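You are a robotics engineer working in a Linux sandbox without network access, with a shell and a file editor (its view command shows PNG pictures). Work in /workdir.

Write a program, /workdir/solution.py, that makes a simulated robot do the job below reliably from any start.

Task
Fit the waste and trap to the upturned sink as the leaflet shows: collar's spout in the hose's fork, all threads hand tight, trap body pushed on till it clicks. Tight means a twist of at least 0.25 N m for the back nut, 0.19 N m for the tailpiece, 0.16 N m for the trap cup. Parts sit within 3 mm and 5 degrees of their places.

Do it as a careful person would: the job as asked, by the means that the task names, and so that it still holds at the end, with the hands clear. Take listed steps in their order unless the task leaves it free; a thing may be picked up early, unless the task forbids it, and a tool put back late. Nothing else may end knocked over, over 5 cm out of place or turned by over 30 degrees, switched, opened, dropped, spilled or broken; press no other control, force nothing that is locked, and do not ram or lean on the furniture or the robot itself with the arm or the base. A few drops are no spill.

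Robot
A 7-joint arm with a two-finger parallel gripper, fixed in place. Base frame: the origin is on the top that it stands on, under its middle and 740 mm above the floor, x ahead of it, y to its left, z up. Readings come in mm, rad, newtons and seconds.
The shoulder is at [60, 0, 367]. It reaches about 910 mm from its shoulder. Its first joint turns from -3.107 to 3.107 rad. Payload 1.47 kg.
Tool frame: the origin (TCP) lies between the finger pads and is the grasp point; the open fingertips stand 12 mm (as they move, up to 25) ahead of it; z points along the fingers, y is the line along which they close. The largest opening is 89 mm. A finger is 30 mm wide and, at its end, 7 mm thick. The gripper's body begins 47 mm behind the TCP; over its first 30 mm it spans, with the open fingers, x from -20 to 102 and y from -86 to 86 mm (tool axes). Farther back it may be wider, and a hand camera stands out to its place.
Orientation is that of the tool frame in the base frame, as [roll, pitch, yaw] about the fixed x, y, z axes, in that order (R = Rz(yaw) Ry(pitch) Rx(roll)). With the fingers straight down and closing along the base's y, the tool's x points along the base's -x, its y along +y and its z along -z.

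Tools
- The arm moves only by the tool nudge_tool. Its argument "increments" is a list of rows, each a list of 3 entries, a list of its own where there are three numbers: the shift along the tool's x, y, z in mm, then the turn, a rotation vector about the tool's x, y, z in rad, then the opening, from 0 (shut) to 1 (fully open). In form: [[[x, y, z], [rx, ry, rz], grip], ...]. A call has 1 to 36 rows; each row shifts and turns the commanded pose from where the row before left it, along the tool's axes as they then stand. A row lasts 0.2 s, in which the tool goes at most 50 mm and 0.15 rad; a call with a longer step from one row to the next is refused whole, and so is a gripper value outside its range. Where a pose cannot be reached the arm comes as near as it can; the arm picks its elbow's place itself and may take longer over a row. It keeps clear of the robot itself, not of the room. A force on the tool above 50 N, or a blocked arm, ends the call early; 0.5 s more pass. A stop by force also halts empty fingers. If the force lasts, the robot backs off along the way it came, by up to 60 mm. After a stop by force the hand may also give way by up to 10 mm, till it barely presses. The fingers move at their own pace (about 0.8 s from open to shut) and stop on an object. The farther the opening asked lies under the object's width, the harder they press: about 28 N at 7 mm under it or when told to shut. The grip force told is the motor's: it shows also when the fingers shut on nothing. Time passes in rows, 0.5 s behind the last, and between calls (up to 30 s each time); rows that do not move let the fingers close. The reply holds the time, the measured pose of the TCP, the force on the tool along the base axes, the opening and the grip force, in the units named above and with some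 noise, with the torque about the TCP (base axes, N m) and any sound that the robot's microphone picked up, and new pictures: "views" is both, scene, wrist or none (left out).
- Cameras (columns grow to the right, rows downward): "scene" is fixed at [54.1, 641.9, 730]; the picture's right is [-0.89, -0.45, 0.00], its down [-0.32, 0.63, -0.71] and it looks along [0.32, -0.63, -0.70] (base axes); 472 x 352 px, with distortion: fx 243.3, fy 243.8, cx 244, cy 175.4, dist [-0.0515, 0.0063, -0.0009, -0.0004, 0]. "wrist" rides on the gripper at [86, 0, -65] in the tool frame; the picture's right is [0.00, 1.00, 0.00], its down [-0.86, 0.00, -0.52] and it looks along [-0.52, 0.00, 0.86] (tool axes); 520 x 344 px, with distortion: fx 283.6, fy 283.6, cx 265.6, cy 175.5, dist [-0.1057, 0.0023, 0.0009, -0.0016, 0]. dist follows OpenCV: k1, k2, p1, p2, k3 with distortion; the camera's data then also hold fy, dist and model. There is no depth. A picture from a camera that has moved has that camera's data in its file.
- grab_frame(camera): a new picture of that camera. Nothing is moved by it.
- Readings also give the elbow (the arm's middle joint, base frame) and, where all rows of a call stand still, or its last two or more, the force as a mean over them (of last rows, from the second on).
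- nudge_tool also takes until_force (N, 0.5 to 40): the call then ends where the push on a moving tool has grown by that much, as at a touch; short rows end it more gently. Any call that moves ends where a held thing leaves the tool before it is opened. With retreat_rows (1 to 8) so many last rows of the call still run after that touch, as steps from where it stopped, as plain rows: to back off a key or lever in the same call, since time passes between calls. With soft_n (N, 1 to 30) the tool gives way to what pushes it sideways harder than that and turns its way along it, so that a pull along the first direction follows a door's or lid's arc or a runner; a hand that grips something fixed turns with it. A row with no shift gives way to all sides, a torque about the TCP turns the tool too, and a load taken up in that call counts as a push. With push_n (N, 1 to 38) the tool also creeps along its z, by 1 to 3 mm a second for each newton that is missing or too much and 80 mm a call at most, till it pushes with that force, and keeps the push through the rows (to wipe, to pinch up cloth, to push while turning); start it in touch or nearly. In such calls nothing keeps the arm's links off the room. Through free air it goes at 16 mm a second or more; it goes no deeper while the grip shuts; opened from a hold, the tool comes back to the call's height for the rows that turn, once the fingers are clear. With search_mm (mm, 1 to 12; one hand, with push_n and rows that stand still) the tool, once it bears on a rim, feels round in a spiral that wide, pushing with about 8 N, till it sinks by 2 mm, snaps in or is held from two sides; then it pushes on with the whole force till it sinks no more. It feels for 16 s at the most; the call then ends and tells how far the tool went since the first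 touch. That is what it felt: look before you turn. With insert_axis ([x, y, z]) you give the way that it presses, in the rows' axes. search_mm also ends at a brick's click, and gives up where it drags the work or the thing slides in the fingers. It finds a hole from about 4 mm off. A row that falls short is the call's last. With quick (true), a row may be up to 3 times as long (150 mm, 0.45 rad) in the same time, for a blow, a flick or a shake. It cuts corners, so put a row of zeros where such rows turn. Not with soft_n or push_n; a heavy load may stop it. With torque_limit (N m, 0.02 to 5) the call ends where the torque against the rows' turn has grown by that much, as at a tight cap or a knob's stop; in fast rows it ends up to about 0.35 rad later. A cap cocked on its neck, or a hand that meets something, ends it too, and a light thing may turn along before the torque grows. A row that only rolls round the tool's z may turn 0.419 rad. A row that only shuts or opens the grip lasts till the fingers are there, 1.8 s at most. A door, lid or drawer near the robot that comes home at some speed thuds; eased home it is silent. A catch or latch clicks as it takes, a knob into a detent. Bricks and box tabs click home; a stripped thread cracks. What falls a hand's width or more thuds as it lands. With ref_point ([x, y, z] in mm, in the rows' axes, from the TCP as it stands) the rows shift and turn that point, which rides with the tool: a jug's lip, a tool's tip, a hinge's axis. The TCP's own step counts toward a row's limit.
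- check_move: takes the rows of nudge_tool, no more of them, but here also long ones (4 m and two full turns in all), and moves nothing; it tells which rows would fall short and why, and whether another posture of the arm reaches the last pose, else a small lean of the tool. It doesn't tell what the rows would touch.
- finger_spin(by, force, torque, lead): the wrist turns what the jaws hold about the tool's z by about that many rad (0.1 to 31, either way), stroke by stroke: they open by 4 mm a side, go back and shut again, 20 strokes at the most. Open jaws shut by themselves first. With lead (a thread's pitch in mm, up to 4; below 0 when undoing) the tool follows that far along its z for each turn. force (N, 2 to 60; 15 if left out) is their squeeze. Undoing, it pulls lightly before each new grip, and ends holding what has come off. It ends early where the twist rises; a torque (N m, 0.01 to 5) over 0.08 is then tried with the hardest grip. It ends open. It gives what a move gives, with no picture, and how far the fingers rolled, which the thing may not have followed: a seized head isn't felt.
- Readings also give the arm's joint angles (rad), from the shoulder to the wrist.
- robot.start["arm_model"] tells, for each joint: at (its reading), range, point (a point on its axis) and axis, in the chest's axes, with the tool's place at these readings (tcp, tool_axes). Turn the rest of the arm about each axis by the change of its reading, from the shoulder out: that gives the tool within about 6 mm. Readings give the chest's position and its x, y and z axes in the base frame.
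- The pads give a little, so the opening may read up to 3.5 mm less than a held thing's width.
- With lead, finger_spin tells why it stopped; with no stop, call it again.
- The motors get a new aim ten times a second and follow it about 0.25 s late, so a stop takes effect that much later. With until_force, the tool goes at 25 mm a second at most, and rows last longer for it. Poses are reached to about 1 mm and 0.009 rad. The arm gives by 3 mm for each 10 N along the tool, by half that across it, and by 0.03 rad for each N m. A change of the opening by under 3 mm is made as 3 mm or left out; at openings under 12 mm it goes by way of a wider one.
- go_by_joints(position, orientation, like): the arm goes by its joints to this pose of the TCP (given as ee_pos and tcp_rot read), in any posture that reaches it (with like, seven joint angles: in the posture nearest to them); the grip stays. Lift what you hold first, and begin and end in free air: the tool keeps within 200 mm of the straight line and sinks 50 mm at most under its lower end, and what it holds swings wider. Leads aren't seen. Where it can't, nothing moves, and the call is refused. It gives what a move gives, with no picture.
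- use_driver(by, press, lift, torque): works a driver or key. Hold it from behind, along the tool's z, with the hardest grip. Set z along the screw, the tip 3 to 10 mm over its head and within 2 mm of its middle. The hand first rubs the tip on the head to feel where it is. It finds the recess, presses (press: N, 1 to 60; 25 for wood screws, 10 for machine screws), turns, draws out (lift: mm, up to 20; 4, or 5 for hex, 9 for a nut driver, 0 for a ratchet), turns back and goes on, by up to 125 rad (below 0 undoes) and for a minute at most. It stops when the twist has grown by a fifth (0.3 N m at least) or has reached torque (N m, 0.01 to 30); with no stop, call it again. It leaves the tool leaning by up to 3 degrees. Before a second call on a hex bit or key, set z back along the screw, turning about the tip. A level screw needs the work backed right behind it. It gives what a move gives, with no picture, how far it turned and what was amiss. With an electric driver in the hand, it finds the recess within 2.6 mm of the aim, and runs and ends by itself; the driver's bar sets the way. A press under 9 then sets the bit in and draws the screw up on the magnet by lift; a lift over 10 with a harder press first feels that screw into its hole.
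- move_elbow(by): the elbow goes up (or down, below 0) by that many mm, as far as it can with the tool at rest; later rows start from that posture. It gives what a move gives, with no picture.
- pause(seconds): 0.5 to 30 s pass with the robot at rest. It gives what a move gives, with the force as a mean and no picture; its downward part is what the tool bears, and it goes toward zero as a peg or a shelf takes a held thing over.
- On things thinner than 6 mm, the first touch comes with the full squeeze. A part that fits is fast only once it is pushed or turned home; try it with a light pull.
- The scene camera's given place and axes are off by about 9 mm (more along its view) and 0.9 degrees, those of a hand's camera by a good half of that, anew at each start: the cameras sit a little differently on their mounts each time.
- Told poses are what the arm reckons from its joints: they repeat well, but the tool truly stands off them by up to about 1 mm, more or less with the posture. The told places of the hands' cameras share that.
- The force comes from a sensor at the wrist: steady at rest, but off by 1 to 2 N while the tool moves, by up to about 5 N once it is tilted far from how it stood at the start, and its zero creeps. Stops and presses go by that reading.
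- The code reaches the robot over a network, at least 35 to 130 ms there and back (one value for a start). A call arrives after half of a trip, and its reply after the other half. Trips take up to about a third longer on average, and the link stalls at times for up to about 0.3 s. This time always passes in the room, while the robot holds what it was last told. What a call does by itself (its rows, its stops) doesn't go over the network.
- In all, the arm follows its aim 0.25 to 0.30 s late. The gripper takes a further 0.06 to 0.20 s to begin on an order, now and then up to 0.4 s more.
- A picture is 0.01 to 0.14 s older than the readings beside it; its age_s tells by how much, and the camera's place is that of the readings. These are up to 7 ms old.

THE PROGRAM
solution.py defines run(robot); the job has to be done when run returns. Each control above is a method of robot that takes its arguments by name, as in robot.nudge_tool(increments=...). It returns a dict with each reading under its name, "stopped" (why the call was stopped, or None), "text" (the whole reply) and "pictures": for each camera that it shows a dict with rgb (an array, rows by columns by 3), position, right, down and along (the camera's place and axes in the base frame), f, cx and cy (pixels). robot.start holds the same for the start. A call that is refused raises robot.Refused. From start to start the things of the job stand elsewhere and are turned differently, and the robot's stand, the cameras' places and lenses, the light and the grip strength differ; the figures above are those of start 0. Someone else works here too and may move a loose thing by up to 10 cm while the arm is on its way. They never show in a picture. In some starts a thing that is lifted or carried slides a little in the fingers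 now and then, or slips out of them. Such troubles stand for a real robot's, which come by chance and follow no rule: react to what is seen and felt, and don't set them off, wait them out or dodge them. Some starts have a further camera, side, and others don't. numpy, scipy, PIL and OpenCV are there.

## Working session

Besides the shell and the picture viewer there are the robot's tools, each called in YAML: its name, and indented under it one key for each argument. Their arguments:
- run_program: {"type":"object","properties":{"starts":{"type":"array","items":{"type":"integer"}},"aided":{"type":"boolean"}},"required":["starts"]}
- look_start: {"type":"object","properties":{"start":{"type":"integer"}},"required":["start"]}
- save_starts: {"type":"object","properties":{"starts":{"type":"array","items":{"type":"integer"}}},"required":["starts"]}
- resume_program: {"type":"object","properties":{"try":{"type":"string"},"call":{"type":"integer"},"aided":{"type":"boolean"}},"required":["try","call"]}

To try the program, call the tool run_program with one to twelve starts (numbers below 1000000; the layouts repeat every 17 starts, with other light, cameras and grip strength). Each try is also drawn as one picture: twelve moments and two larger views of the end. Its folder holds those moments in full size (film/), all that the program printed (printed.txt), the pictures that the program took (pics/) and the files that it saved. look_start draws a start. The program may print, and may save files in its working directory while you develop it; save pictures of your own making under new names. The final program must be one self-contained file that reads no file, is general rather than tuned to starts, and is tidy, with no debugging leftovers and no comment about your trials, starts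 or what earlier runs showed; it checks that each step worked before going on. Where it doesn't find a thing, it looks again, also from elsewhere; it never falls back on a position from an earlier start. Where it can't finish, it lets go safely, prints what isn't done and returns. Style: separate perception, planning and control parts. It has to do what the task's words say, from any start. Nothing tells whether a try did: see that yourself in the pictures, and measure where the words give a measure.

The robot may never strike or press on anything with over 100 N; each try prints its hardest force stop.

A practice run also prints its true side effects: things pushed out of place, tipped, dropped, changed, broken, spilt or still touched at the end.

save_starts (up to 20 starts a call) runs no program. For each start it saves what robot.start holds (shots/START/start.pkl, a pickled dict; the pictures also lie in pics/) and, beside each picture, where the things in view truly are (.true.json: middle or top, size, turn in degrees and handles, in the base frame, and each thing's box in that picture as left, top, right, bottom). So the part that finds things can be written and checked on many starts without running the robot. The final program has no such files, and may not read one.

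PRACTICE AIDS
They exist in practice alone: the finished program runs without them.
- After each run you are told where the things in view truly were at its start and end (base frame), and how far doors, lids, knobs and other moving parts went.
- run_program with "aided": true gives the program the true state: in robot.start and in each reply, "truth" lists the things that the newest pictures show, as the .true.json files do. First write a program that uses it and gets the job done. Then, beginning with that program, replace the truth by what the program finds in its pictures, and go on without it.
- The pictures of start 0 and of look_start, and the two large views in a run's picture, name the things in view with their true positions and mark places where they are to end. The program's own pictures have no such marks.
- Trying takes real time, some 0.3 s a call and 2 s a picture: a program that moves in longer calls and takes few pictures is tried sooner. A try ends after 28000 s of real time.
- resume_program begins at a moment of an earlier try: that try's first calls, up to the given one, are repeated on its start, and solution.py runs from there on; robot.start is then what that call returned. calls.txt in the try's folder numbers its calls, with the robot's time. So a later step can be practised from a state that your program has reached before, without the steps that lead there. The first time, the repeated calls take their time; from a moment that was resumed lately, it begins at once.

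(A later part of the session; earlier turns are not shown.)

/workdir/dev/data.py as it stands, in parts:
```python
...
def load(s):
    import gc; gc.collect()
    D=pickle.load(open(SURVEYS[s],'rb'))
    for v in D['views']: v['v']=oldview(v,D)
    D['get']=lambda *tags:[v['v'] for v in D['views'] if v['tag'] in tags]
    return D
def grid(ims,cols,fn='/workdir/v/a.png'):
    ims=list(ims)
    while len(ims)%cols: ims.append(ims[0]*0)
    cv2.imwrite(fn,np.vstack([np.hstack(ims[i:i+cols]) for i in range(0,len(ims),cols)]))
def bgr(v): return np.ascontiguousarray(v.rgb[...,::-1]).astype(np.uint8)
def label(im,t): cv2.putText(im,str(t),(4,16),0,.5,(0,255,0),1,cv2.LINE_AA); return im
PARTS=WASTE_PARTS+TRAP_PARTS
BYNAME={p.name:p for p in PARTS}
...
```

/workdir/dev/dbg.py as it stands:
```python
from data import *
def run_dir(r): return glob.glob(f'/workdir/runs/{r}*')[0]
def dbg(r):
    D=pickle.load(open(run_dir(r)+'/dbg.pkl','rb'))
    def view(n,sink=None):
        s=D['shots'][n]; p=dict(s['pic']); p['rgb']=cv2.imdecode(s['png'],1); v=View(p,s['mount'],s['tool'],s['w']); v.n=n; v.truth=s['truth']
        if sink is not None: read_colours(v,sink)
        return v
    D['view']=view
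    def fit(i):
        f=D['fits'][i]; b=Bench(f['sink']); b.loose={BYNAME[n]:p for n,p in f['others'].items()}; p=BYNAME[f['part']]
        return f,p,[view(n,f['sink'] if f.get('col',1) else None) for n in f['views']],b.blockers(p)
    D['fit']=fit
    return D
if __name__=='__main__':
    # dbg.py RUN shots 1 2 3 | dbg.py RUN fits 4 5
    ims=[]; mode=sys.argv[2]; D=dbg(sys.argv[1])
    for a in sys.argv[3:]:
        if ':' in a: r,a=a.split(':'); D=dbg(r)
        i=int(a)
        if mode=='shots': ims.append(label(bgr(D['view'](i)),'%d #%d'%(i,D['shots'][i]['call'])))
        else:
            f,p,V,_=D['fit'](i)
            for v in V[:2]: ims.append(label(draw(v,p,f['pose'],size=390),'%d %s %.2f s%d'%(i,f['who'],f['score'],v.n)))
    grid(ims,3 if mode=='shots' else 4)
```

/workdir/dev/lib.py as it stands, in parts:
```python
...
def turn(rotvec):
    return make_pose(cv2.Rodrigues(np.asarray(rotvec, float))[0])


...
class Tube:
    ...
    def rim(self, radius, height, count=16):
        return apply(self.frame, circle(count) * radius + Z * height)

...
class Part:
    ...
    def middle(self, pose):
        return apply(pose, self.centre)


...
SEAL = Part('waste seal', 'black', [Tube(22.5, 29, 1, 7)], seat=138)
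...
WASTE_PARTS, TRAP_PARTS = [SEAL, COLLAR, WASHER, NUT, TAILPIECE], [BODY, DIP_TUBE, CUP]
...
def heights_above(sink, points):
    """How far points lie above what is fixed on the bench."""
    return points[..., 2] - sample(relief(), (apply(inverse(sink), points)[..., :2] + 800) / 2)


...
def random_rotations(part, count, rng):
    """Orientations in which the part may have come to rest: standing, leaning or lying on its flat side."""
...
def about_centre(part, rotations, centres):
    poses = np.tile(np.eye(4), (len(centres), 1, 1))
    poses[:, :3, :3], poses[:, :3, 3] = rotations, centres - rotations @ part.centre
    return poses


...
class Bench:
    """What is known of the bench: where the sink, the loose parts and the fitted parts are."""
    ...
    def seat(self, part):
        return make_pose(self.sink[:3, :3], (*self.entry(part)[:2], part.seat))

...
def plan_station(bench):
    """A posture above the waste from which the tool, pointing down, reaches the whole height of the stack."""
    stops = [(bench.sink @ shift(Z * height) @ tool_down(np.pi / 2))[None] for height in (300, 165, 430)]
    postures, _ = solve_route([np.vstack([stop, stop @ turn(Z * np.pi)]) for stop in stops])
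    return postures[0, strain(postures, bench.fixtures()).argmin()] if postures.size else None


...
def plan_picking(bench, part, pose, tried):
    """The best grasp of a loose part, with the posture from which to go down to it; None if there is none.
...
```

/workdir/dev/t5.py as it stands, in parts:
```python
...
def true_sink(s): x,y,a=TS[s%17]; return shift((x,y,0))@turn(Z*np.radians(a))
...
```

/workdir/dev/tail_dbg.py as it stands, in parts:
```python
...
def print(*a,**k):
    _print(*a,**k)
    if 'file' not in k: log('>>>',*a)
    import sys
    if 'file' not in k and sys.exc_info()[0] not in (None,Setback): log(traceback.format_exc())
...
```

```bash
cd /workdir; grep -v "  twist" runs/036_start19/log.txt | awk '/DROP/{f=1} f' | head -16 | cut -c1-200; echo; grep -v "  twist" runs/036_start32/log.txt | awk '/DROP/{f=1} f' | grep -v "nudge_tool" | head -42 | cut -c1-200
```

```text
  136 DROP waste seal [-94.9 -14.2 242. ]
  137 >>> waste seal: let go for a test
  142    #71 nudge_tool {'until_force': 12} [ 366.9 -133.6  271.9] F [0.1, 0.0, 0.3] T [0.0, 0.02, 0.01] w 26.7 
  156   11:survey_sink+ waste seal 0.21 err [-0.2 -0.7 -3.4] tilt 9.6/0 true [332.0, -146.0, 136.0] moved [-0.  -0.3 -2.4] [-8.9  5.7  0.2]
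  164   12:examine waste seal 0.09 err [-0.8  0.7 -2.3] tilt 6.8/0 true [332.0, -146.0, 136.0] moved [-0.6  1.4  1.1] [ 9.5  0.3 -1.2]
  164   13:examine+ waste seal -1.00  (0 guesses, 0.0s)
  164   14:examine+ waste seal -1.00  (0 guesses, 0.0s)
  177   15:survey_sink+ waste seal 0.21 err [-0.4 -0.5 -2.9] tilt 9.4/0 true [332.0, -146.0, 136.0] moved [ 0.3 -0.3 -1.9] [-6.8  5.7 -0.1]
  185   16:examine waste seal 0.08 err [-0.7  0.7 -2.3] tilt 6.9/0 true [332.0, -146.0, 136.0] moved [-0.3  1.2  0.6] [10.   0.5 -1.2]
  185   17:examine+ waste seal -1.00  (0 guesses, 0.0s)
  185   18:examine+ waste seal -1.00  (0 guesses, 0.0s)
  199    #107 REFUSED go_by_joints was refused: it found no way there; nothing moved [-1.62, -0.58, -0.01, 2.58, 0.16, 1.43, 2.52] [-1.51, -0.9, 0.0, 2.77, 0.0, 1.28, 2.94]
  201   19:survey+ waste seal -0.13 err [-124.3   92.4 -110.8] tilt 42.7/0 true [332.0, -146.0, 136.0] (8 guesses, 1.4s)
  201   20:survey+ waste seal -0.14 err [-119.    97.   -78.5] tilt 43.0/0 true [332.0, -146.0, 136.0] (8 guesses, 1.0s)
  240   21:survey+ waste seal 0.16 err [-498.5  267.  -114.4] tilt 68.4/0 true [332.0, -146.0, 136.0] (6 guesses, 0.6s)
  248 >>> waste seal: there is no free way for the arm

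  139 DROP waste seal [  9.5 -11.1 244.1]
  141 >>> waste seal: let go for a test
  154   15:inspect waste seal -0.05 err [-15.5  70.4   5.1] tilt 0.1/0 true [358.0, 24.0, 136.0] moved [-0.  -4.2 -0.9] [0.6 0.1 0. ]
  154   16:inspect waste seal 0.00 err [-14.5  75.8  69.2] tilt 5.7/0 true [358.0, 24.0, 136.0] (12 guesses, 1.1s)
  162   17:examine waste seal -0.19 err [-13.1  72.4   6.1] tilt 22.0/0 true [358.0, 24.0, 136.0] moved [ 2.4 -2.1  0.1] [-13.8 -16.6   0.1]
  162   18:examine+ waste seal -0.10 err [139.  133.3 -95.8] tilt 60.1/0 true [358.0, 24.0, 136.0] (8 guesses, 0.4s)
  162   19:examine+ waste seal -0.10 err [142.6 150.3 -96.1] tilt 67.6/0 true [358.0, 24.0, 136.0] (8 guesses, 0.4s)
  177   20:survey_sink+ waste seal 0.11 err [ 1.6 -1.1  1.5] tilt 1.1/0 true [358.0, 24.0, 136.0] moved [0.3 1.5 1.8] [-0.9 -3.   0.1]
  177   21:survey_sink+ waste seal 0.11 err [ 1.6 -1.1  1.6] tilt 1.0/0 true [358.0, 24.0, 136.0] moved [1.2 2.1 1.3] [-1.7 -3.5  0.1]
  187   22:examine waste seal 0.11 err [ 0.8 -1.   1.5] tilt 0.9/0 true [358.0, 24.0, 136.0] moved [-0.8  0.1 -0.1] [1.8 0.5 0. ]
  187 PICK #89 waste seal final True w 11.5 gc 0.0 lean 0 tilt 1 cost 1.8 [ 0.1 -0.4 -0.   2.7  0.   0.8  1.2] 0.6s
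  192   23:recheck waste seal 0.14 err [ 0.1 -0.8  1. ] tilt 0.5/0 true [358.0, 24.0, 136.0] moved [-0.7  0.2 -0.5] [-1.2 -0.3 -0. ]
  204   24:in_hand waste seal 0.19 err [ 0.7 -0.8  0.5] tilt 0.7/0 true [357.0, 24.0, 227.0] moved [ 0.2  0.2 -0.1] [-0.2 -1.3  0. ]
  204 PLACE #99 (None, array([ 0.4, -0.4,  0. ,  2.7, -0. ,  0.8,  1.2]), np.float64(0.8))
  209   25:in_hand waste seal 0.14 err [ 0.5 -0.3  1.3] tilt 0.7/0 true [340.0, 111.0, 222.0] moved [ 0.1 -0.  -0.2] [-0.2  0.8 -0. ]
  209   26:in_hand waste seal 0.14 err [ 0.4 -0.3  1.2] tilt 0.7/0 true [340.0, 111.0, 222.0] (24 guesses, 1.0s)
  226   27:inspect waste seal 0.25 err [0.4 0.2 0.7] tilt 0.1/0 true [340.0, 109.0, 142.0] moved [ 0.  -0.8  0.7] [ 0.1  0.  -0. ]
  226 >>> waste seal: fitted
  235   28:examine overflow collar 0.27 err [ 0.3 -0.1  0.4] tilt 0.8/0 yaw -110.5/-112.0 true [388.0, -314.0, 29.0] moved [-1.  -1.  -1.7] [-1.2  0.9  0.2]
  235 PICK #119 overflow collar final True w 57 gc 0.0 lean 0 tilt 1 cost 0.3 [-0.7  0.3 -0.   2.3 -0.   0.5  1.5] 1.1s
  245   29:recheck overflow collar 0.17 err [ 0.5 -0.   0.6] tilt 0.4/0 yaw -110.5/-112.0 true [388.0, -314.0, 29.0] moved [0.2 0.1 0.2] [ 0.9 -0.2  0.1]
  257   30:in_hand overflow collar 0.24 err [-0.1  0.1  1.3] tilt 0.5/0 yaw -110.0/-111.0 true [388.0, -314.0, 119.0] moved [ 0.6  0.2 -0.7] [ 0.7 -0.1 -0.4]
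  257 PLACE #130 (None, array([ 0.4, -0.5,  0. ,  2.8, -0. ,  0.9, -0.9]), np.float64(0.2))
  265 DROP overflow collar [-224.9  -24.   233.3]
  267 >>> overflow collar: let go for a test
  285   31:survey+ overflow collar 0.14 err [ 0.7 -0.2  3.7] tilt 10.9/10 yaw 140.1/140.0 true [419.0, -160.0, 31.0] (8 guesses, 2.1s)
  285   32:survey+ overflow collar 0.14 err [0.7 0.1 2.8] tilt 10.6/10 yaw 140.1/140.0 true [419.0, -160.0, 31.0] (8 guesses, 1.9s)
  297   33:examine overflow collar 0.29 err [ 0.2 -0.2  0.3] tilt 9.5/10 yaw 141.0/140.0 true [419.0, -160.0, 31.0] moved [-0.5 -0.3 -2.5] [0.  1.2 0.7]
  297 PICK #152 overflow collar final True w 57 gc 0.0 lean 0 tilt 10 cost 0.7 [-0.4  0.1 -0.   2.7 -0.   0.2 -0.2] 1.4s
  304   34:recheck overflow collar 0.26 err [ 0.2 -0.1  0.8] tilt 9.2/10 yaw 141.1/140.0 true [419.0, -160.0, 31.0] moved [0.  0.1 0.4] [0.1 0.4 0.1]
  315   35:in_hand overflow collar 0.23 err [ 0.6 -0.7  0.8] tilt 8.7/9 yaw 141.2/140.0 true [418.0, -159.0, 121.0] moved [-0.1 -0.   0.4] [-0.2 -0.3  0.3]
  315 PLACE #162 (None, array([ 0.4, -0.5,  0. ,  2.7, -0. ,  0.9,  1.4]), np.float64(0.2))
  328   36:in_hand overflow collar 0.22 err [-0.3 -0.5  0.2] tilt 0.3/1 yaw 90.9/90.0 true [341.0, 124.0, 230.0] moved [-0.1  0.  -0. ] [0.2 0.  0.1]
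  348   37:inspect overflow collar 0.23 err [ 0.   0.1 -0.8] tilt 0.1/0 yaw 90.8/90.0 true [341.0, 123.0, 157.0] moved [ 0.2 -0.  -1.9] [ 0.2 -0.2 -0.1]
  348 >>> overflow collar: fitted
  357   38:examine fibre washer -0.14 err [-3.6 12.2  8.7] tilt 16.4/9 true [444.0, -216.0, 24.0] moved [-1.5 -1.1  5.5] [-16.3   7.   -2.7]
  357   39:examine+ fibre washer 0.40 err [ 0.6 -0.6  0.8] tilt 7.9/9 true [444.0, -216.0, 24.0] moved [-0.   0.5  0.3] [-0.7 -0.2 -0.1]
  357 PICK #187 fibre washer final True w 57 gc 0.0 lean 0 tilt 8 cost 1.5 [-0.5  0.3  0.   2.5  0.3  0.3  2.2] 1.0s
  368   40:recheck fibre washer 0.35 err [-0.1 -0.6  1.1] tilt 8.7/9 true [444.0, -216.0, 24.0] moved [-0.7 -0.   0.3] [ 0.3 -0.8  0. ]
  379   41:in_hand fibre washer 0.21 err [0.7 0.3 0.3] tilt 10.3/9 true [443.0, -217.0, 114.0] moved [-0.2  0.1  0.7] [-0.3 -1.3 -0.2]
  379 PLACE #198 (None, array([ 0.4, -0.5,  0. ,  2.8, -0. ,  0.8,  1.2]), np.float64(0.4))
  387 DROP fibre washer [-139.1  -39.7  232.7]
```

```bash
cd /workdir/dev && grep -v "  twist" ../runs/036_start32/log.txt | awk '/DROP fibre/{f=1} f' | grep -v "nudge_tool" | head -9 | cut -c1-200; python3 dbg.py 036_start19 fits 11 12 21 036_start32:22 036_start32:45
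```

```text
  387 DROP fibre washer [-139.1  -39.7  232.7]
  388 >>> fibre washer: let go for a test
  408   42:survey_sink+ fibre washer 0.18 err [5.4 1.9 4.1] tilt 14.3/22 true [429.0, -125.0, 12.0] (2 guesses, 0.3s)
  420   43:examine fibre washer 0.32 err [ 0.4 -0.8  0.8] tilt 22.3/22 true [429.0, -125.0, 12.0] moved [-5.  -2.7 -3.3] [-8.   0.  -0.2]
  420 PICK #222 fibre washer None None 0.2s
  420 >>> fibre washer: the hand cannot get at it
  435   44:examine fibre washer 0.36 err [ 0.3 -0.7  1.1] tilt 22.4/22 true [429.0, -125.0, 12.0] moved [-0.1  0.2  0.2] [-0.  -0.3  0.2]
  435 PICK #232 fibre washer None None 0.2s
  435 >>> fibre washer: the hand cannot get at it
```

View /workdir/v/a.png

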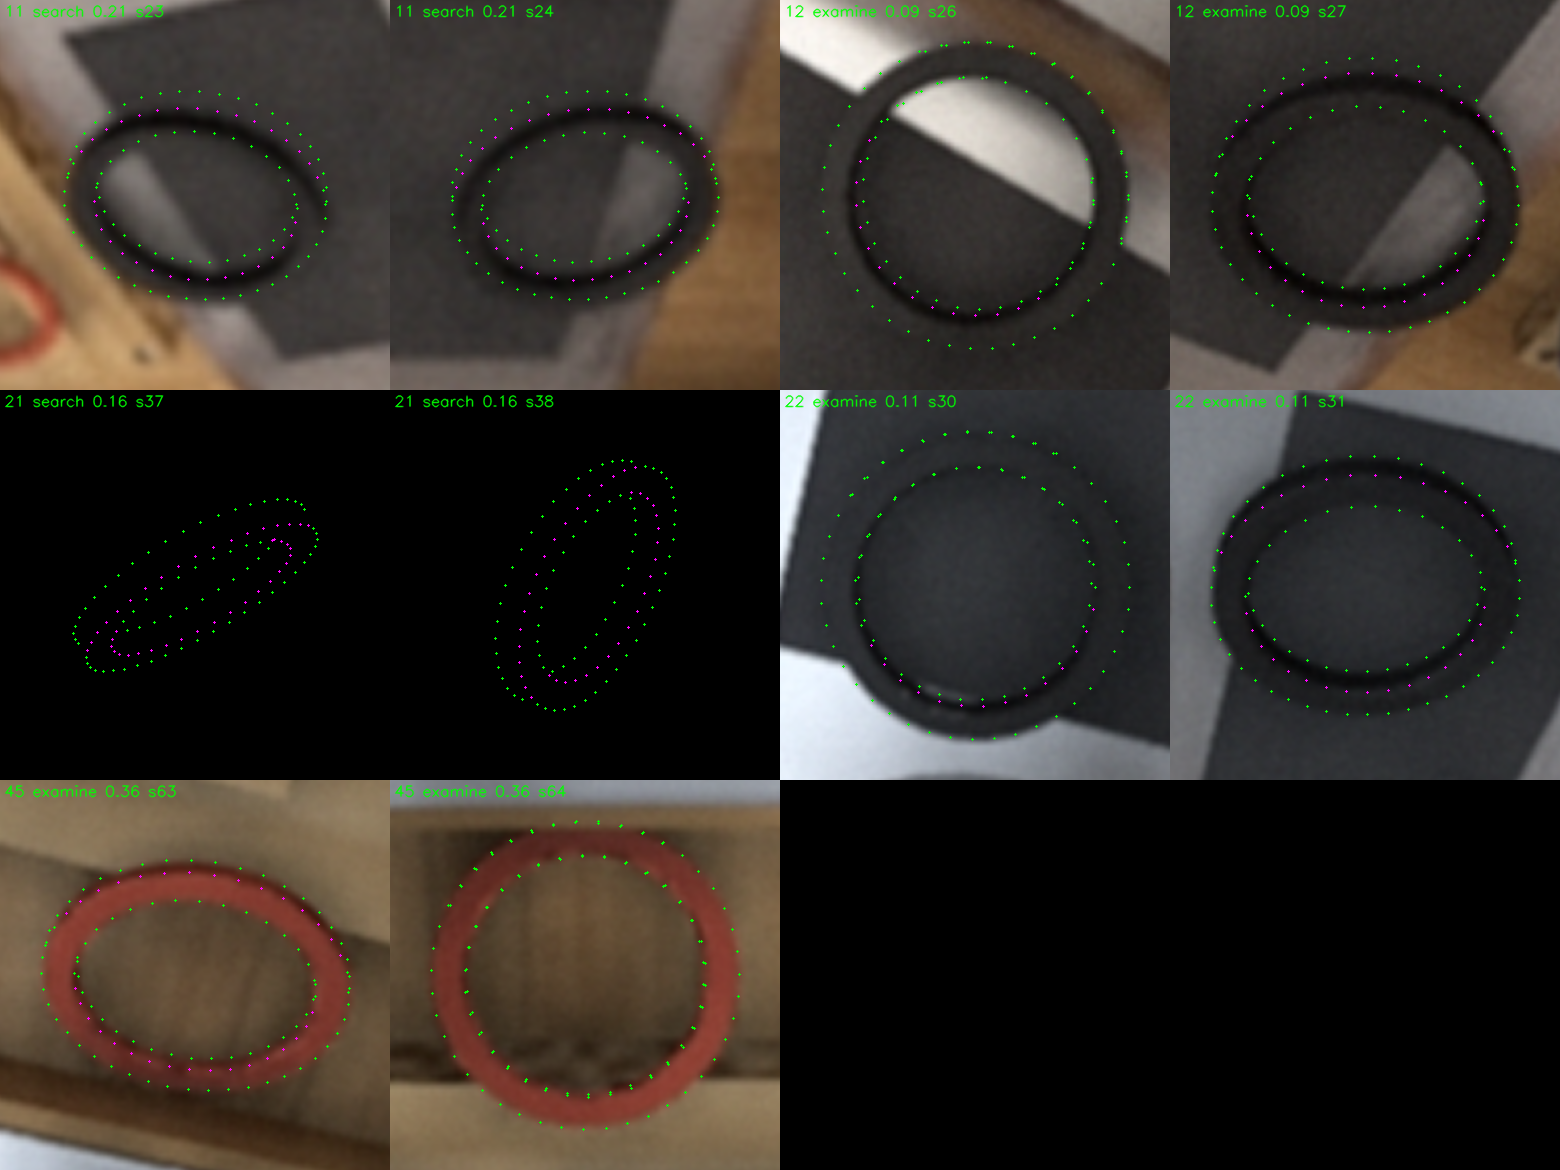

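```bash
cd /workdir/dev && cat > t29.py <<'EOF'
from dbg import *
D=dbg('036_start19'); f=D['fits'][21]; b=Bench(f['sink']); b.loose={BYNAME[n]:p for n,p in f['others'].items()}; b.loose[SEAL]=f['pose']
print(f['views'],len(D['shots']),SEAL.middle(f['pose']))
for n in range(f['views'][0],min(len(D['shots']),f['views'][-1]+4)): print(n,D['shots'][n]['call'],D['shots'][n]['tool'][:3,3])
grid([label(bgr(D['view'](n)),n) for n in f['views']],2)
EOF
python3 t29.py; grep -n "REFUSED" ../runs/03[0-9]_*/log.txt | cut -c1-220 | head -5; cat t5.py | head -8
```

```text
[37, 38, 39, 40] 54 [-166.53  121.04   21.62]
37 114 [ 209.4 -182.3  318.5]
38 117 [281.7  18.1 313.8]
39 119 [256.7  15.5 288.7]
40 127 [ -10.8 -175.7  288.2]
41 130 [-182.5   61.5  135.4]
42 136 [-182.2   61.6  135.8]
43 142 [-182.5   61.9  135.6]
../runs/036_start19/log.txt:30:  199    #107 REFUSED go_by_joints was refused: it found no way there; nothing moved [-1.62, -0.58, -0.01, 2.58, 0.16, 1.43, 2.52] [-1.51, -0.9, 0.0, 2.77, 0.0, 1.28, 2.94]
from data import *
TS={0:(290,110,90),1:(340,260,90),2:(424.3,-56.6,45),3:(340,160,90),4:(353.6,-127.3,45),5:(340,160,90),6:(340,160,90),7:(340,160,90),8:(340,360,90),9:(424.3,-56.6,45),10:(495,14.1,45),11:(495,14.1,45),12:(360,-340,0),13:(340,210,90),14:(290,410,90),15:(340,110,90),16:(340,210,90)}
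def true_sink(s): x,y,a=TS[s%17]; return shift((x,y,0))@turn(Z*np.radians(a))
if __name__=='__main__':
  for s in (21,4,13,10,2):
    D=load(s); V=D['get']('first','cal'); k=true_sink(s); P,O=sink_marks(); out=O@k[:3,:3].T; print(s)
    for v in V:
        m=D['mount']
```

```bash
cd /workdir/dev && cat > t30.py <<'EOF'
# how often is a dropped part out of the hand's reach?  t30.py SEED N
from t5 import *
def surface(p):
    return np.vstack([t.rim(r,h,40) for t in p.tubes for r in (t.outer,t.inner) if r for h in np.linspace(t.low,t.high,max(2,int((t.high-t.low)/6)))])-p.centre
def drop(p,rng,lo,hi):
    S=surface(p); R=random_rotations(p,1,rng)[0] if rng.random()<.6 else turn(Z*rng.uniform(0,7))[:3,:3]; xy0=xy=rng.uniform(lo,hi)
    def h(R,xy): return -heights_above(np.eye(4),S@R.T+np.r_[xy,0]).min()
    z=h(R,xy)
    for st in np.geomspace(.12,.01,500):
        R2=turn(rng.normal(0,st,3)*(1,1,.2))[:3,:3]@R; xy2=xy+rng.normal(0,st*22,2); z2=h(R2,xy2)
        if z2+.1*np.linalg.norm(xy2-xy)<z: R,xy,z=R2,xy2,z2
    return about_centre(p,R[None],np.r_[xy,z][None])[0]
def cases(seed,n):
    rng=np.random.default_rng(seed); out=[]
    for i in range(n):
        p=PARTS[i%8]; side=1 if p in TRAP_PARTS else -1; s=int(rng.integers(17))
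        lo,hi=((150,-150),(330,120)) if rng.random()<.7 else ((40,-110),(160,110))
        lo,hi=(lo,hi) if side>0 else ((-hi[0],lo[1]),(-lo[0],hi[1]))
        out.append((p.name,s,drop(p,rng,lo,hi)))
    return out
def bench_for(p,s):
    b=Bench(true_sink(s)); b.posture=plan_station(b)
    for q in PARTS[:PARTS.index(p)]: b.fitted[q]=b.seat(q)
    return b
if __name__=='__main__':
    import os; f='/workdir/v/drops%s.pkl'%sys.argv[1]
    if not os.path.exists(f): pickle.dump(cases(int(sys.argv[1]),int(sys.argv[2])),open(f,'wb'))
    C=pickle.load(open(f,'rb')); bad=0; T=[]
    for i,(n,s,pose) in enumerate(C):
        if len(sys.argv)>3 and i not in eval(sys.argv[3]): continue
        p=BYNAME[n]; b=bench_for(p,s); b.loose[p]=b.sink@pose; t=time.time(); k=plan_picking(b,p,b.loose[p],[]); T.append(time.time()-t)
        if k is None: bad+=1; print(i,n,s,p.middle(pose).round(),'axis',pose[:3,2].round(1),flush=True)
    print('bad',bad,'of',len(T),'max time %.1f'%max(T))
EOF
export OMP_NUM_THREADS=1; python3 t30.py 1 120 >/tmp/a & python3 t30.py 2 120 > /tmp/b; wait; cat /tmp/a /tmp/b
```

```text
8 waste seal 4 [-236.  -48.   13.] axis [0.4 0.  0.9]
26 fibre washer 0 [-115.   12.  135.] axis [-0.  0.  1.]
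30 dip tube 5 [ 87.   7. 204.] axis [0. 0. 1.]
33 overflow collar 6 [-226.   89.   20.] axis [-0.4 -0.2  0.9]
34 fibre washer 16 [-236.  -51.   12.] axis [ 0.4 -0.   0.9]
55 trap cup 11 [258.  -7.  46.] axis [-0.1  0.  -1. ]
60 tailpiece 4 [-190. -125.   43.] axis [ 0.7 -0.7 -0.1]
72 waste seal 12 [-246.   35.   16.] axis [0.4 0.  0.9]
87 trap cup 6 [227. -97.  33.] axis [-0.4  0.  -0.9]
98 fibre washer 10 [-253.  -27.   17.] axis [0.5 0.  0.9]
104 waste seal 11 [-285. -131.   25.] axis [-0.  -0.2  1. ]
108 tailpiece 9 [-307.  162.   25.] axis [-0.1  1.  -0.2]
110 dip tube 7 [226. 106.  13.] axis [-0.2 -1.  -0. ]
111 trap cup 0 [ 81. -10. 193.] axis [-0.  0. -1.]
112 waste seal 2 [-234.  125.   12.] axis [0.3 0.1 1. ]
bad 15 of 120 max time 5.4
4 tailpiece 4 [-304. -131.   55.] axis [-0.3  0.1 -1. ]
18 fibre washer 3 [-226.   42.   11.] axis [-0.3 -0.   0.9]
23 trap cup 7 [ 63. -49. 158.] axis [ 0. -0. -1.]
31 trap cup 14 [225. -88.  35.] axis [-0.9 -0.  -0.4]
42 fibre washer 14 [-215.  104.   14.] axis [-0.4 -0.   0.9]
47 trap cup 14 [231. -81.  33.] axis [-0.4 -0.  -0.9]
48 waste seal 0 [-122.   86.  136.] axis [-0. -0.  1.]
50 fibre washer 16 [-228.   21.   19.] axis [-0.4  0.5  0.8]
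52 tailpiece 0 [-271.  -88.   54.] axis [-0.1 -0.2 -1. ]
57 overflow collar 10 [-233.   64.   20.] axis [ 0.4 -0.1  0.9]
58 fibre washer 3 [-226.   33.   17.] axis [-0.4  0.4  0.8]
59 back nut 1 [-222.   45.   17.] axis [-0.4 -0.   0.9]
66 fibre washer 13 [-150.   70.  135.] axis [ 0. -0.  1.]
72 waste seal 5 [-281. -131.   26.] axis [-0.  -0.2  1. ]
80 waste seal 3 [-239. -120.   14.] axis [ 0.4 -0.   0.9]
88 waste seal 3 [-159.   95.  136.] axis [0. 0. 1.]
104 waste seal 15 [-219.   -2.   19.] axis [-0.6 -0.1  0.8]
106 fibre washer 8 [-226.  -49.   11.] axis [-0.3  0.   0.9]
111 trap cup 15 [228.  42.  33.] axis [-0.4 -0.  -0.9]
114 fibre washer 16 [-200.   44.   20.] axis [-0.3  0.   1. ]
bad 20 of 120 max time 5.9
```

```bash
cd /workdir && wc -l src/*.py dev/*.py && cat dev/build.py dev/ed.py && cat src/a_geometry.py src/b_shapes.py
```

```text
    72 src/a_geometry.py
   147 src/b_shapes.py
    72 src/c_parts.py
   187 src/d_camera.py
   268 src/e_find.py
   176 src/f_kinematics.py
   215 src/g_grasps.py
   144 src/h_control.py
   190 src/i_scout.py
   237 src/j_fitter.py
    66 dev/base0.py
     7 dev/build.py
    17 dev/close.py
    14 dev/crash.py
    31 dev/data.py
    25 dev/dbg.py
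     3 dev/ed.py
    65 dev/exp_lib.py
   102 dev/fitdim.py
  1708 dev/lib.py
     8 dev/m1.py
    37 dev/m2.py
    23 dev/m3.py
    13 dev/m4.py
    29 dev/m5.py
    22 dev/m6.py
    19 dev/m7.py
    26 dev/meas.py
    13 dev/pics.py
    15 dev/reg.py
    10 dev/sheet.py
    10 dev/t1.py
    26 dev/t10.py
     6 dev/t11.py
    10 dev/t12.py
    20 dev/t13.py
    16 dev/t14.py
     4 dev/t15.py
    15 dev/t16.py
    13 dev/t17.py
    11 dev/t18.py
    28 dev/t19.py
    10 dev/t2.py
    16 dev/t20.py
    15 dev/t21.py
    10 dev/t22.py
    18 dev/t23.py
    12 dev/t24.py
    37 dev/t25.py
    18 dev/t26.py
    16 dev/t27.py
    19 dev/t28.py
     5 dev/t29.py
     8 dev/t3.py
    33 dev/t30.py
     8 dev/t4.py
    14 dev/t5.py
    20 dev/t6.py
    13 dev/t7.py
    23 dev/t8.py
    18 dev/t9.py
    67 dev/tail_dbg.py
    18 dev/tail_drop.py
    30 dev/tail_survey.py
    13 dev/tail_x.py
  4561 total
import sys,glob
# build.py [tail]  -> solution.py ; dev/lib.py (no tail)
src=''.join(open(f).read() for f in sorted(glob.glob('/workdir/src/*.py'))).rstrip()+'\n'
open('/workdir/dev/lib.py','w').write(src)
if len(sys.argv)>1 and sys.argv[1]=='lib': sys.exit()
for t in sys.argv[1:]: src+='\n\n'+open(f'/workdir/dev/tail_{t}.py').read()
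open('/workdir/solution.py','w').write(src)
def sub(f,a,b):
    f='/workdir/'+({'A':'src/a_geometry.py','B':'src/b_shapes.py','C':'src/c_parts.py','D':'src/d_camera.py','E':'src/e_find.py','F':'src/f_kinematics.py','G':'src/g_grasps.py','H':'src/h_control.py','I':'src/i_scout.py','J':'src/j_fitter.py','T':'dev/tail_dbg.py'}.get(f,f))
    s=open(f).read(); assert s.count(a)==1,(f,s.count(a),a); open(f,'w').write(s.replace(a,b))
"""Fits the waste fittings and the bottle trap to an upturned sink.

Lengths are in mm, angles in rad, poses are 4 x 4 matrices in the base frame.
The file has five parts: geometry, perception, planning, control, and the job.
"""
from collections import namedtuple
from functools import lru_cache
from itertools import product

import cv2
import numpy as np
from scipy import ndimage
from scipy.optimize import least_squares
from scipy.spatial.transform import Rotation

# ======================================================================================
# Geometry: poses, and the shapes of the parts, the bench and the hand
# ======================================================================================

X, Y, Z = np.eye(3)


def unit(v):
    v = np.asarray(v, float)
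    return v / (np.linalg.norm(v, axis=-1, keepdims=True) + 1e-12)


def make_pose(rotation=np.eye(3), position=(0, 0, 0)):
    pose = np.eye(4)
    pose[:3, :3], pose[:3, 3] = rotation, position
    return pose


def shift(offset):
    return make_pose(position=offset)


def turn(rotvec):
    return make_pose(cv2.Rodrigues(np.asarray(rotvec, float))[0])


def inverse(pose):
    return np.linalg.inv(pose)


def apply(pose, points):
    """Points under one pose, or (with a leading axis added) under each of a stack of poses."""
    moved = np.asarray(points, float) @ np.swapaxes(pose[..., :3, :3], -1, -2)
    return moved + (pose[:3, 3] if pose.ndim == 2 else pose[:, None, :3, 3])


def rotvec_of(pose):
    return Rotation.from_matrix(pose[..., :3, :3]).as_rotvec()


def angle_between(a, b):
    return np.arccos(np.clip(np.sum(unit(a) * unit(b), axis=-1), -1, 1))


def swing(a, b):
    """The least rotation that takes direction a to direction b."""
    axis = np.cross(a, b)
    if np.linalg.norm(axis) < 1e-9:
        axis = np.cross(a, X if abs(a[0]) < 0.9 else Y)
    return turn(unit(axis) * angle_between(a, b))


def circle(count):
    angles = np.linspace(0, 2 * np.pi, count, endpoint=False)
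    return np.c_[np.cos(angles), np.sin(angles), np.zeros(count)]


class Box:
    """A box with upright edges rounded by the given radius."""

    def __init__(self, xs, ys, zs, rounding=0.0):
        low, high = np.array([xs, ys, zs], float).T
        self.centre, self.half, self.rounding = (low + high) / 2, (high - low) / 2, rounding
        self.radius = np.linalg.norm(self.half)

    def distance(self, points):
        d = np.abs(points - self.centre) - self.half
        flat = corner_distance(d[..., 0] + self.rounding, d[..., 1] + self.rounding)
        return corner_distance(flat - self.rounding, d[..., 2])

    def hull(self):
        ring = circle(16) @ turn(Z * np.pi / 16)[:3, :3]
        ring = np.sign(ring) * (self.half - self.rounding) + self.rounding * ring
        return self.centre + np.vstack([ring - Z * self.half, ring + Z * self.half])


class Tube:
    """A hollow (or, with inner = 0, solid) cylinder from low to high along its axis.

    Its rims are 'sharp', 'round' (they show only against the background), or None (they lie within the part).
    """

    def __init__(self, inner, outer, low, high, origin=(0, 0, 0), axis=Z, rims='sharp'):
        self.inner, self.outer, self.low, self.high, self.rims = inner, outer, low, high, rims
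        self.origin, self.axis = np.array(origin, float), unit(axis)
        self.frame = shift(origin) @ swing(Z, self.axis)
        self.centre = self.origin + self.axis * (low + high) / 2
        self.radius = np.hypot(outer, (high - low) / 2)

    def distance(self, points):
        offset = points - self.origin
        height = offset @ self.axis
        radius = np.sqrt(np.maximum(np.sum(offset * offset, axis=-1) - height ** 2, 0))
        wall = np.maximum(radius - self.outer, self.inner - radius if self.inner else -np.inf)
        return corner_distance(wall, np.maximum(self.low - height, height - self.high))

    def rim(self, radius, height, count=16):
        return apply(self.frame, circle(count) * radius + Z * height)

    def hull(self):
        return np.vstack([self.rim(self.outer, self.low), self.rim(self.outer, self.high)])

    def crossed(self, eye, directions, lengths, margin):
        """Which rays from the eye run through the wall, taken thinner by the margin, within their lengths."""
        start = eye - self.origin
        rise, height = directions @ self.axis, start @ self.axis
        rise = np.where(np.abs(rise) < 1e-9, 1e-9, rise)
        margin_at_ends = margin if self.rims else 0
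        first, second = (self.low + margin_at_ends - height) / rise, (self.high - margin_at_ends - height) / rise
        across = 1 - rise ** 2 + 1e-12
        nearest = (rise * height - directions @ start) / across
        miss2 = start @ start - height ** 2 - nearest ** 2 * across
        half_out = np.sqrt(np.maximum((self.outer - margin) ** 2 - miss2, 0) / across)
        half_in = np.sqrt(np.maximum((self.inner + margin) ** 2 - miss2, 0) / across) * (self.inner > 0)
        enter = np.maximum(np.minimum(first, second), nearest - half_out)
        leave = np.minimum(np.minimum(np.maximum(first, second), nearest + half_out), lengths)
        return (leave > enter) & ((enter < nearest - half_in) | (leave > nearest + half_in))


def corner_distance(a, b):
    """Signed distance to a right-angled corner from the signed distances to its two faces."""
    return np.hypot(np.maximum(a, 0), np.maximum(b, 0)) + np.minimum(np.maximum(a, b), 0)


Solid = namedtuple('Solid', 'pose shapes')


def distance_to(solids, points, horizon=60.0):
    """Signed distance from each point to the nearest solid, cut off at the horizon."""
    flat = points.reshape(-1, 3)
    nearest = np.full(len(flat), horizon)
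    for pose, shapes in solids:
        local = apply(inverse(pose), flat)
        low, high = local.min(axis=0) - horizon, local.max(axis=0) + horizon
        for shape in shapes:
            if np.all((shape.centre + shape.radius > low) & (shape.centre - shape.radius < high)):
                nearest = np.minimum(nearest, shape.distance(local))
    return nearest.reshape(points.shape[:-1])


# The bench, in the sink's frame: the origin on the table under the waste, x toward the hose.
SINK_TOP = 133.0
WASTE_TOP = 197.3
WASTE_BORE = 16.85
PAD = Box((-135.15, -64.85), (-55.15, 55.15), (130, SINK_TOP))
WASTE = Tube(0, 21.5, 130, 198)
STEEL = [Box((-168, 168), (-138, 138), (0, SINK_TOP), 40), Box((-198, 198), (-167, 167), (17, 20), 35),
         Tube(0, 46, 130, 138), WASTE, Box((44, 82), (-15, 15), (130, 168)),
         Box((80, 175), (-10, 10), (130, 168)), Box((160, 195), (-10, 10), (70, 150))]
CLAMPS = [shape for side in (-1, 1) for shape in (Box(sorted((side * 190, side * 231)), (-11, 11), (0, 28)),
                                                  Tube(0, 6, 28, 35, (side * 212, 0, 0)))]
TABLE = Box((-700, 780), (-222, 620), (-40, 0))
BOARDS = [Box((-445, -255), (-170, 120), (-10, 18)), Box((255, 445), (-170, 120), (-10, 18))]
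WOODWORK = [TABLE, *BOARDS, Box((-205, -165), (-175, 175), (0, 18)), Box((165, 205), (-175, 175), (0, 18)),
            *(Box((x - 4, x + 4), (y - 30, y + 30), (10, 26)) for x in (-319, -281) for y in (-25, -115)),
            Tube(0, 18.5, 10, 34, (300, -25, 0)), Box((351, 371), (-45, -5), (10, 40))]
SIGHT_BLOCKERS = [Box((-150, 150), (-120, 120), (0, SINK_TOP), 40), WASTE, *STEEL[4:], *CLAMPS]
UNSEEN = Box((-520, 520), (-220, 160), (0, 85))
FULL_STACK = Box((-32, 102), (-32, 32), (0, 345))
RESTING_SPOTS = [(-385, -110, 18), (-385, -25, 18), (-385, 65, 18), (390, -110, 18), (390, 65, 18), (-108, 0, SINK_TOP)]
LEAFLET = Box((0, 470), (270, 510), (0, 345))
WALLS = [Box((-800, 800), (620, 700), (0, 1500)), Box((-800, -710), (-800, 700), (0, 1500))]
ROBOT_STAND = [Box((-130, 142), (-133, 212), (0, 100)), Tube(0, 66, 100, 400, (60, 0, 0)),
               Tube(0, 33, 100, 1500, (-100, 172, 0))]


# The hand, in the tool's frame.
FULLY_OPEN = 89.0
CAMERA = make_pose(np.c_[Y, unit([-0.857, 0, -0.516]), unit([-0.516, 0, 0.857])], (86, 0, -65))


def fingertip(opening):
    """How far the fingertips stand ahead of the TCP: they swing forward as they close."""
    return np.sqrt(55 ** 2 - (35.465 - (FULLY_OPEN - opening) / 2) ** 2) - 30.04


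def finger_shapes(opening):
    half, tip = opening / 2, fingertip(opening)
    return [Box((-x, x), sorted((side * (half + near), side * (half + far))), (tip + back, tip + front))
            for side in (-1, 1)
            for x, near, far, back, front in ((15, 0, 7, -18, 0), (15, 0, 12, -38, -18),
                                              (17, 2, 22, -52, -38), (17, 4, 36, -70, -52))]


def finger_balls(opening):
    """Balls (x, y, z, radius) that cover both fingers."""
    half, tip = opening / 2, fingertip(opening)
    rows = [(3.5, -3.5, 3.5, 5), (3.5, -10, 3.5, 5), (4.5, -17, 4.5, 4), (6, -26, 6, 3), (7, -35, 7, 3),
            (12, -45, 10, 2), (22, -58, 13, 2), (26, -70, 14, 2)]
    return np.array([(x, side * (half + out), tip + back, radius)
                     for side in (-1, 1) for out, back, radius, count in rows
                     for x in np.linspace(-1, 1, count) * max(15 - radius, 4)])


PALM_BALLS = np.array([(0, y, -68, 21) for y in (-36, -18, 0, 18, 36)]
                      + [(0, y, z, r) for y in (-26, 0, 26) for z, r in ((-98, 28), (-130, 36))]
                      + [(0, 0, -170, 50), (-44, 0, -84, 19), (-44, 0, -106, 19),
                         (90, 0, -72, 22), (98, 0, -86, 25), (68, 0, -104, 12), (48, 0, -116, 12)], float)


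def hand_balls(opening):
    return np.vstack([finger_balls(opening), PALM_BALLS])
```

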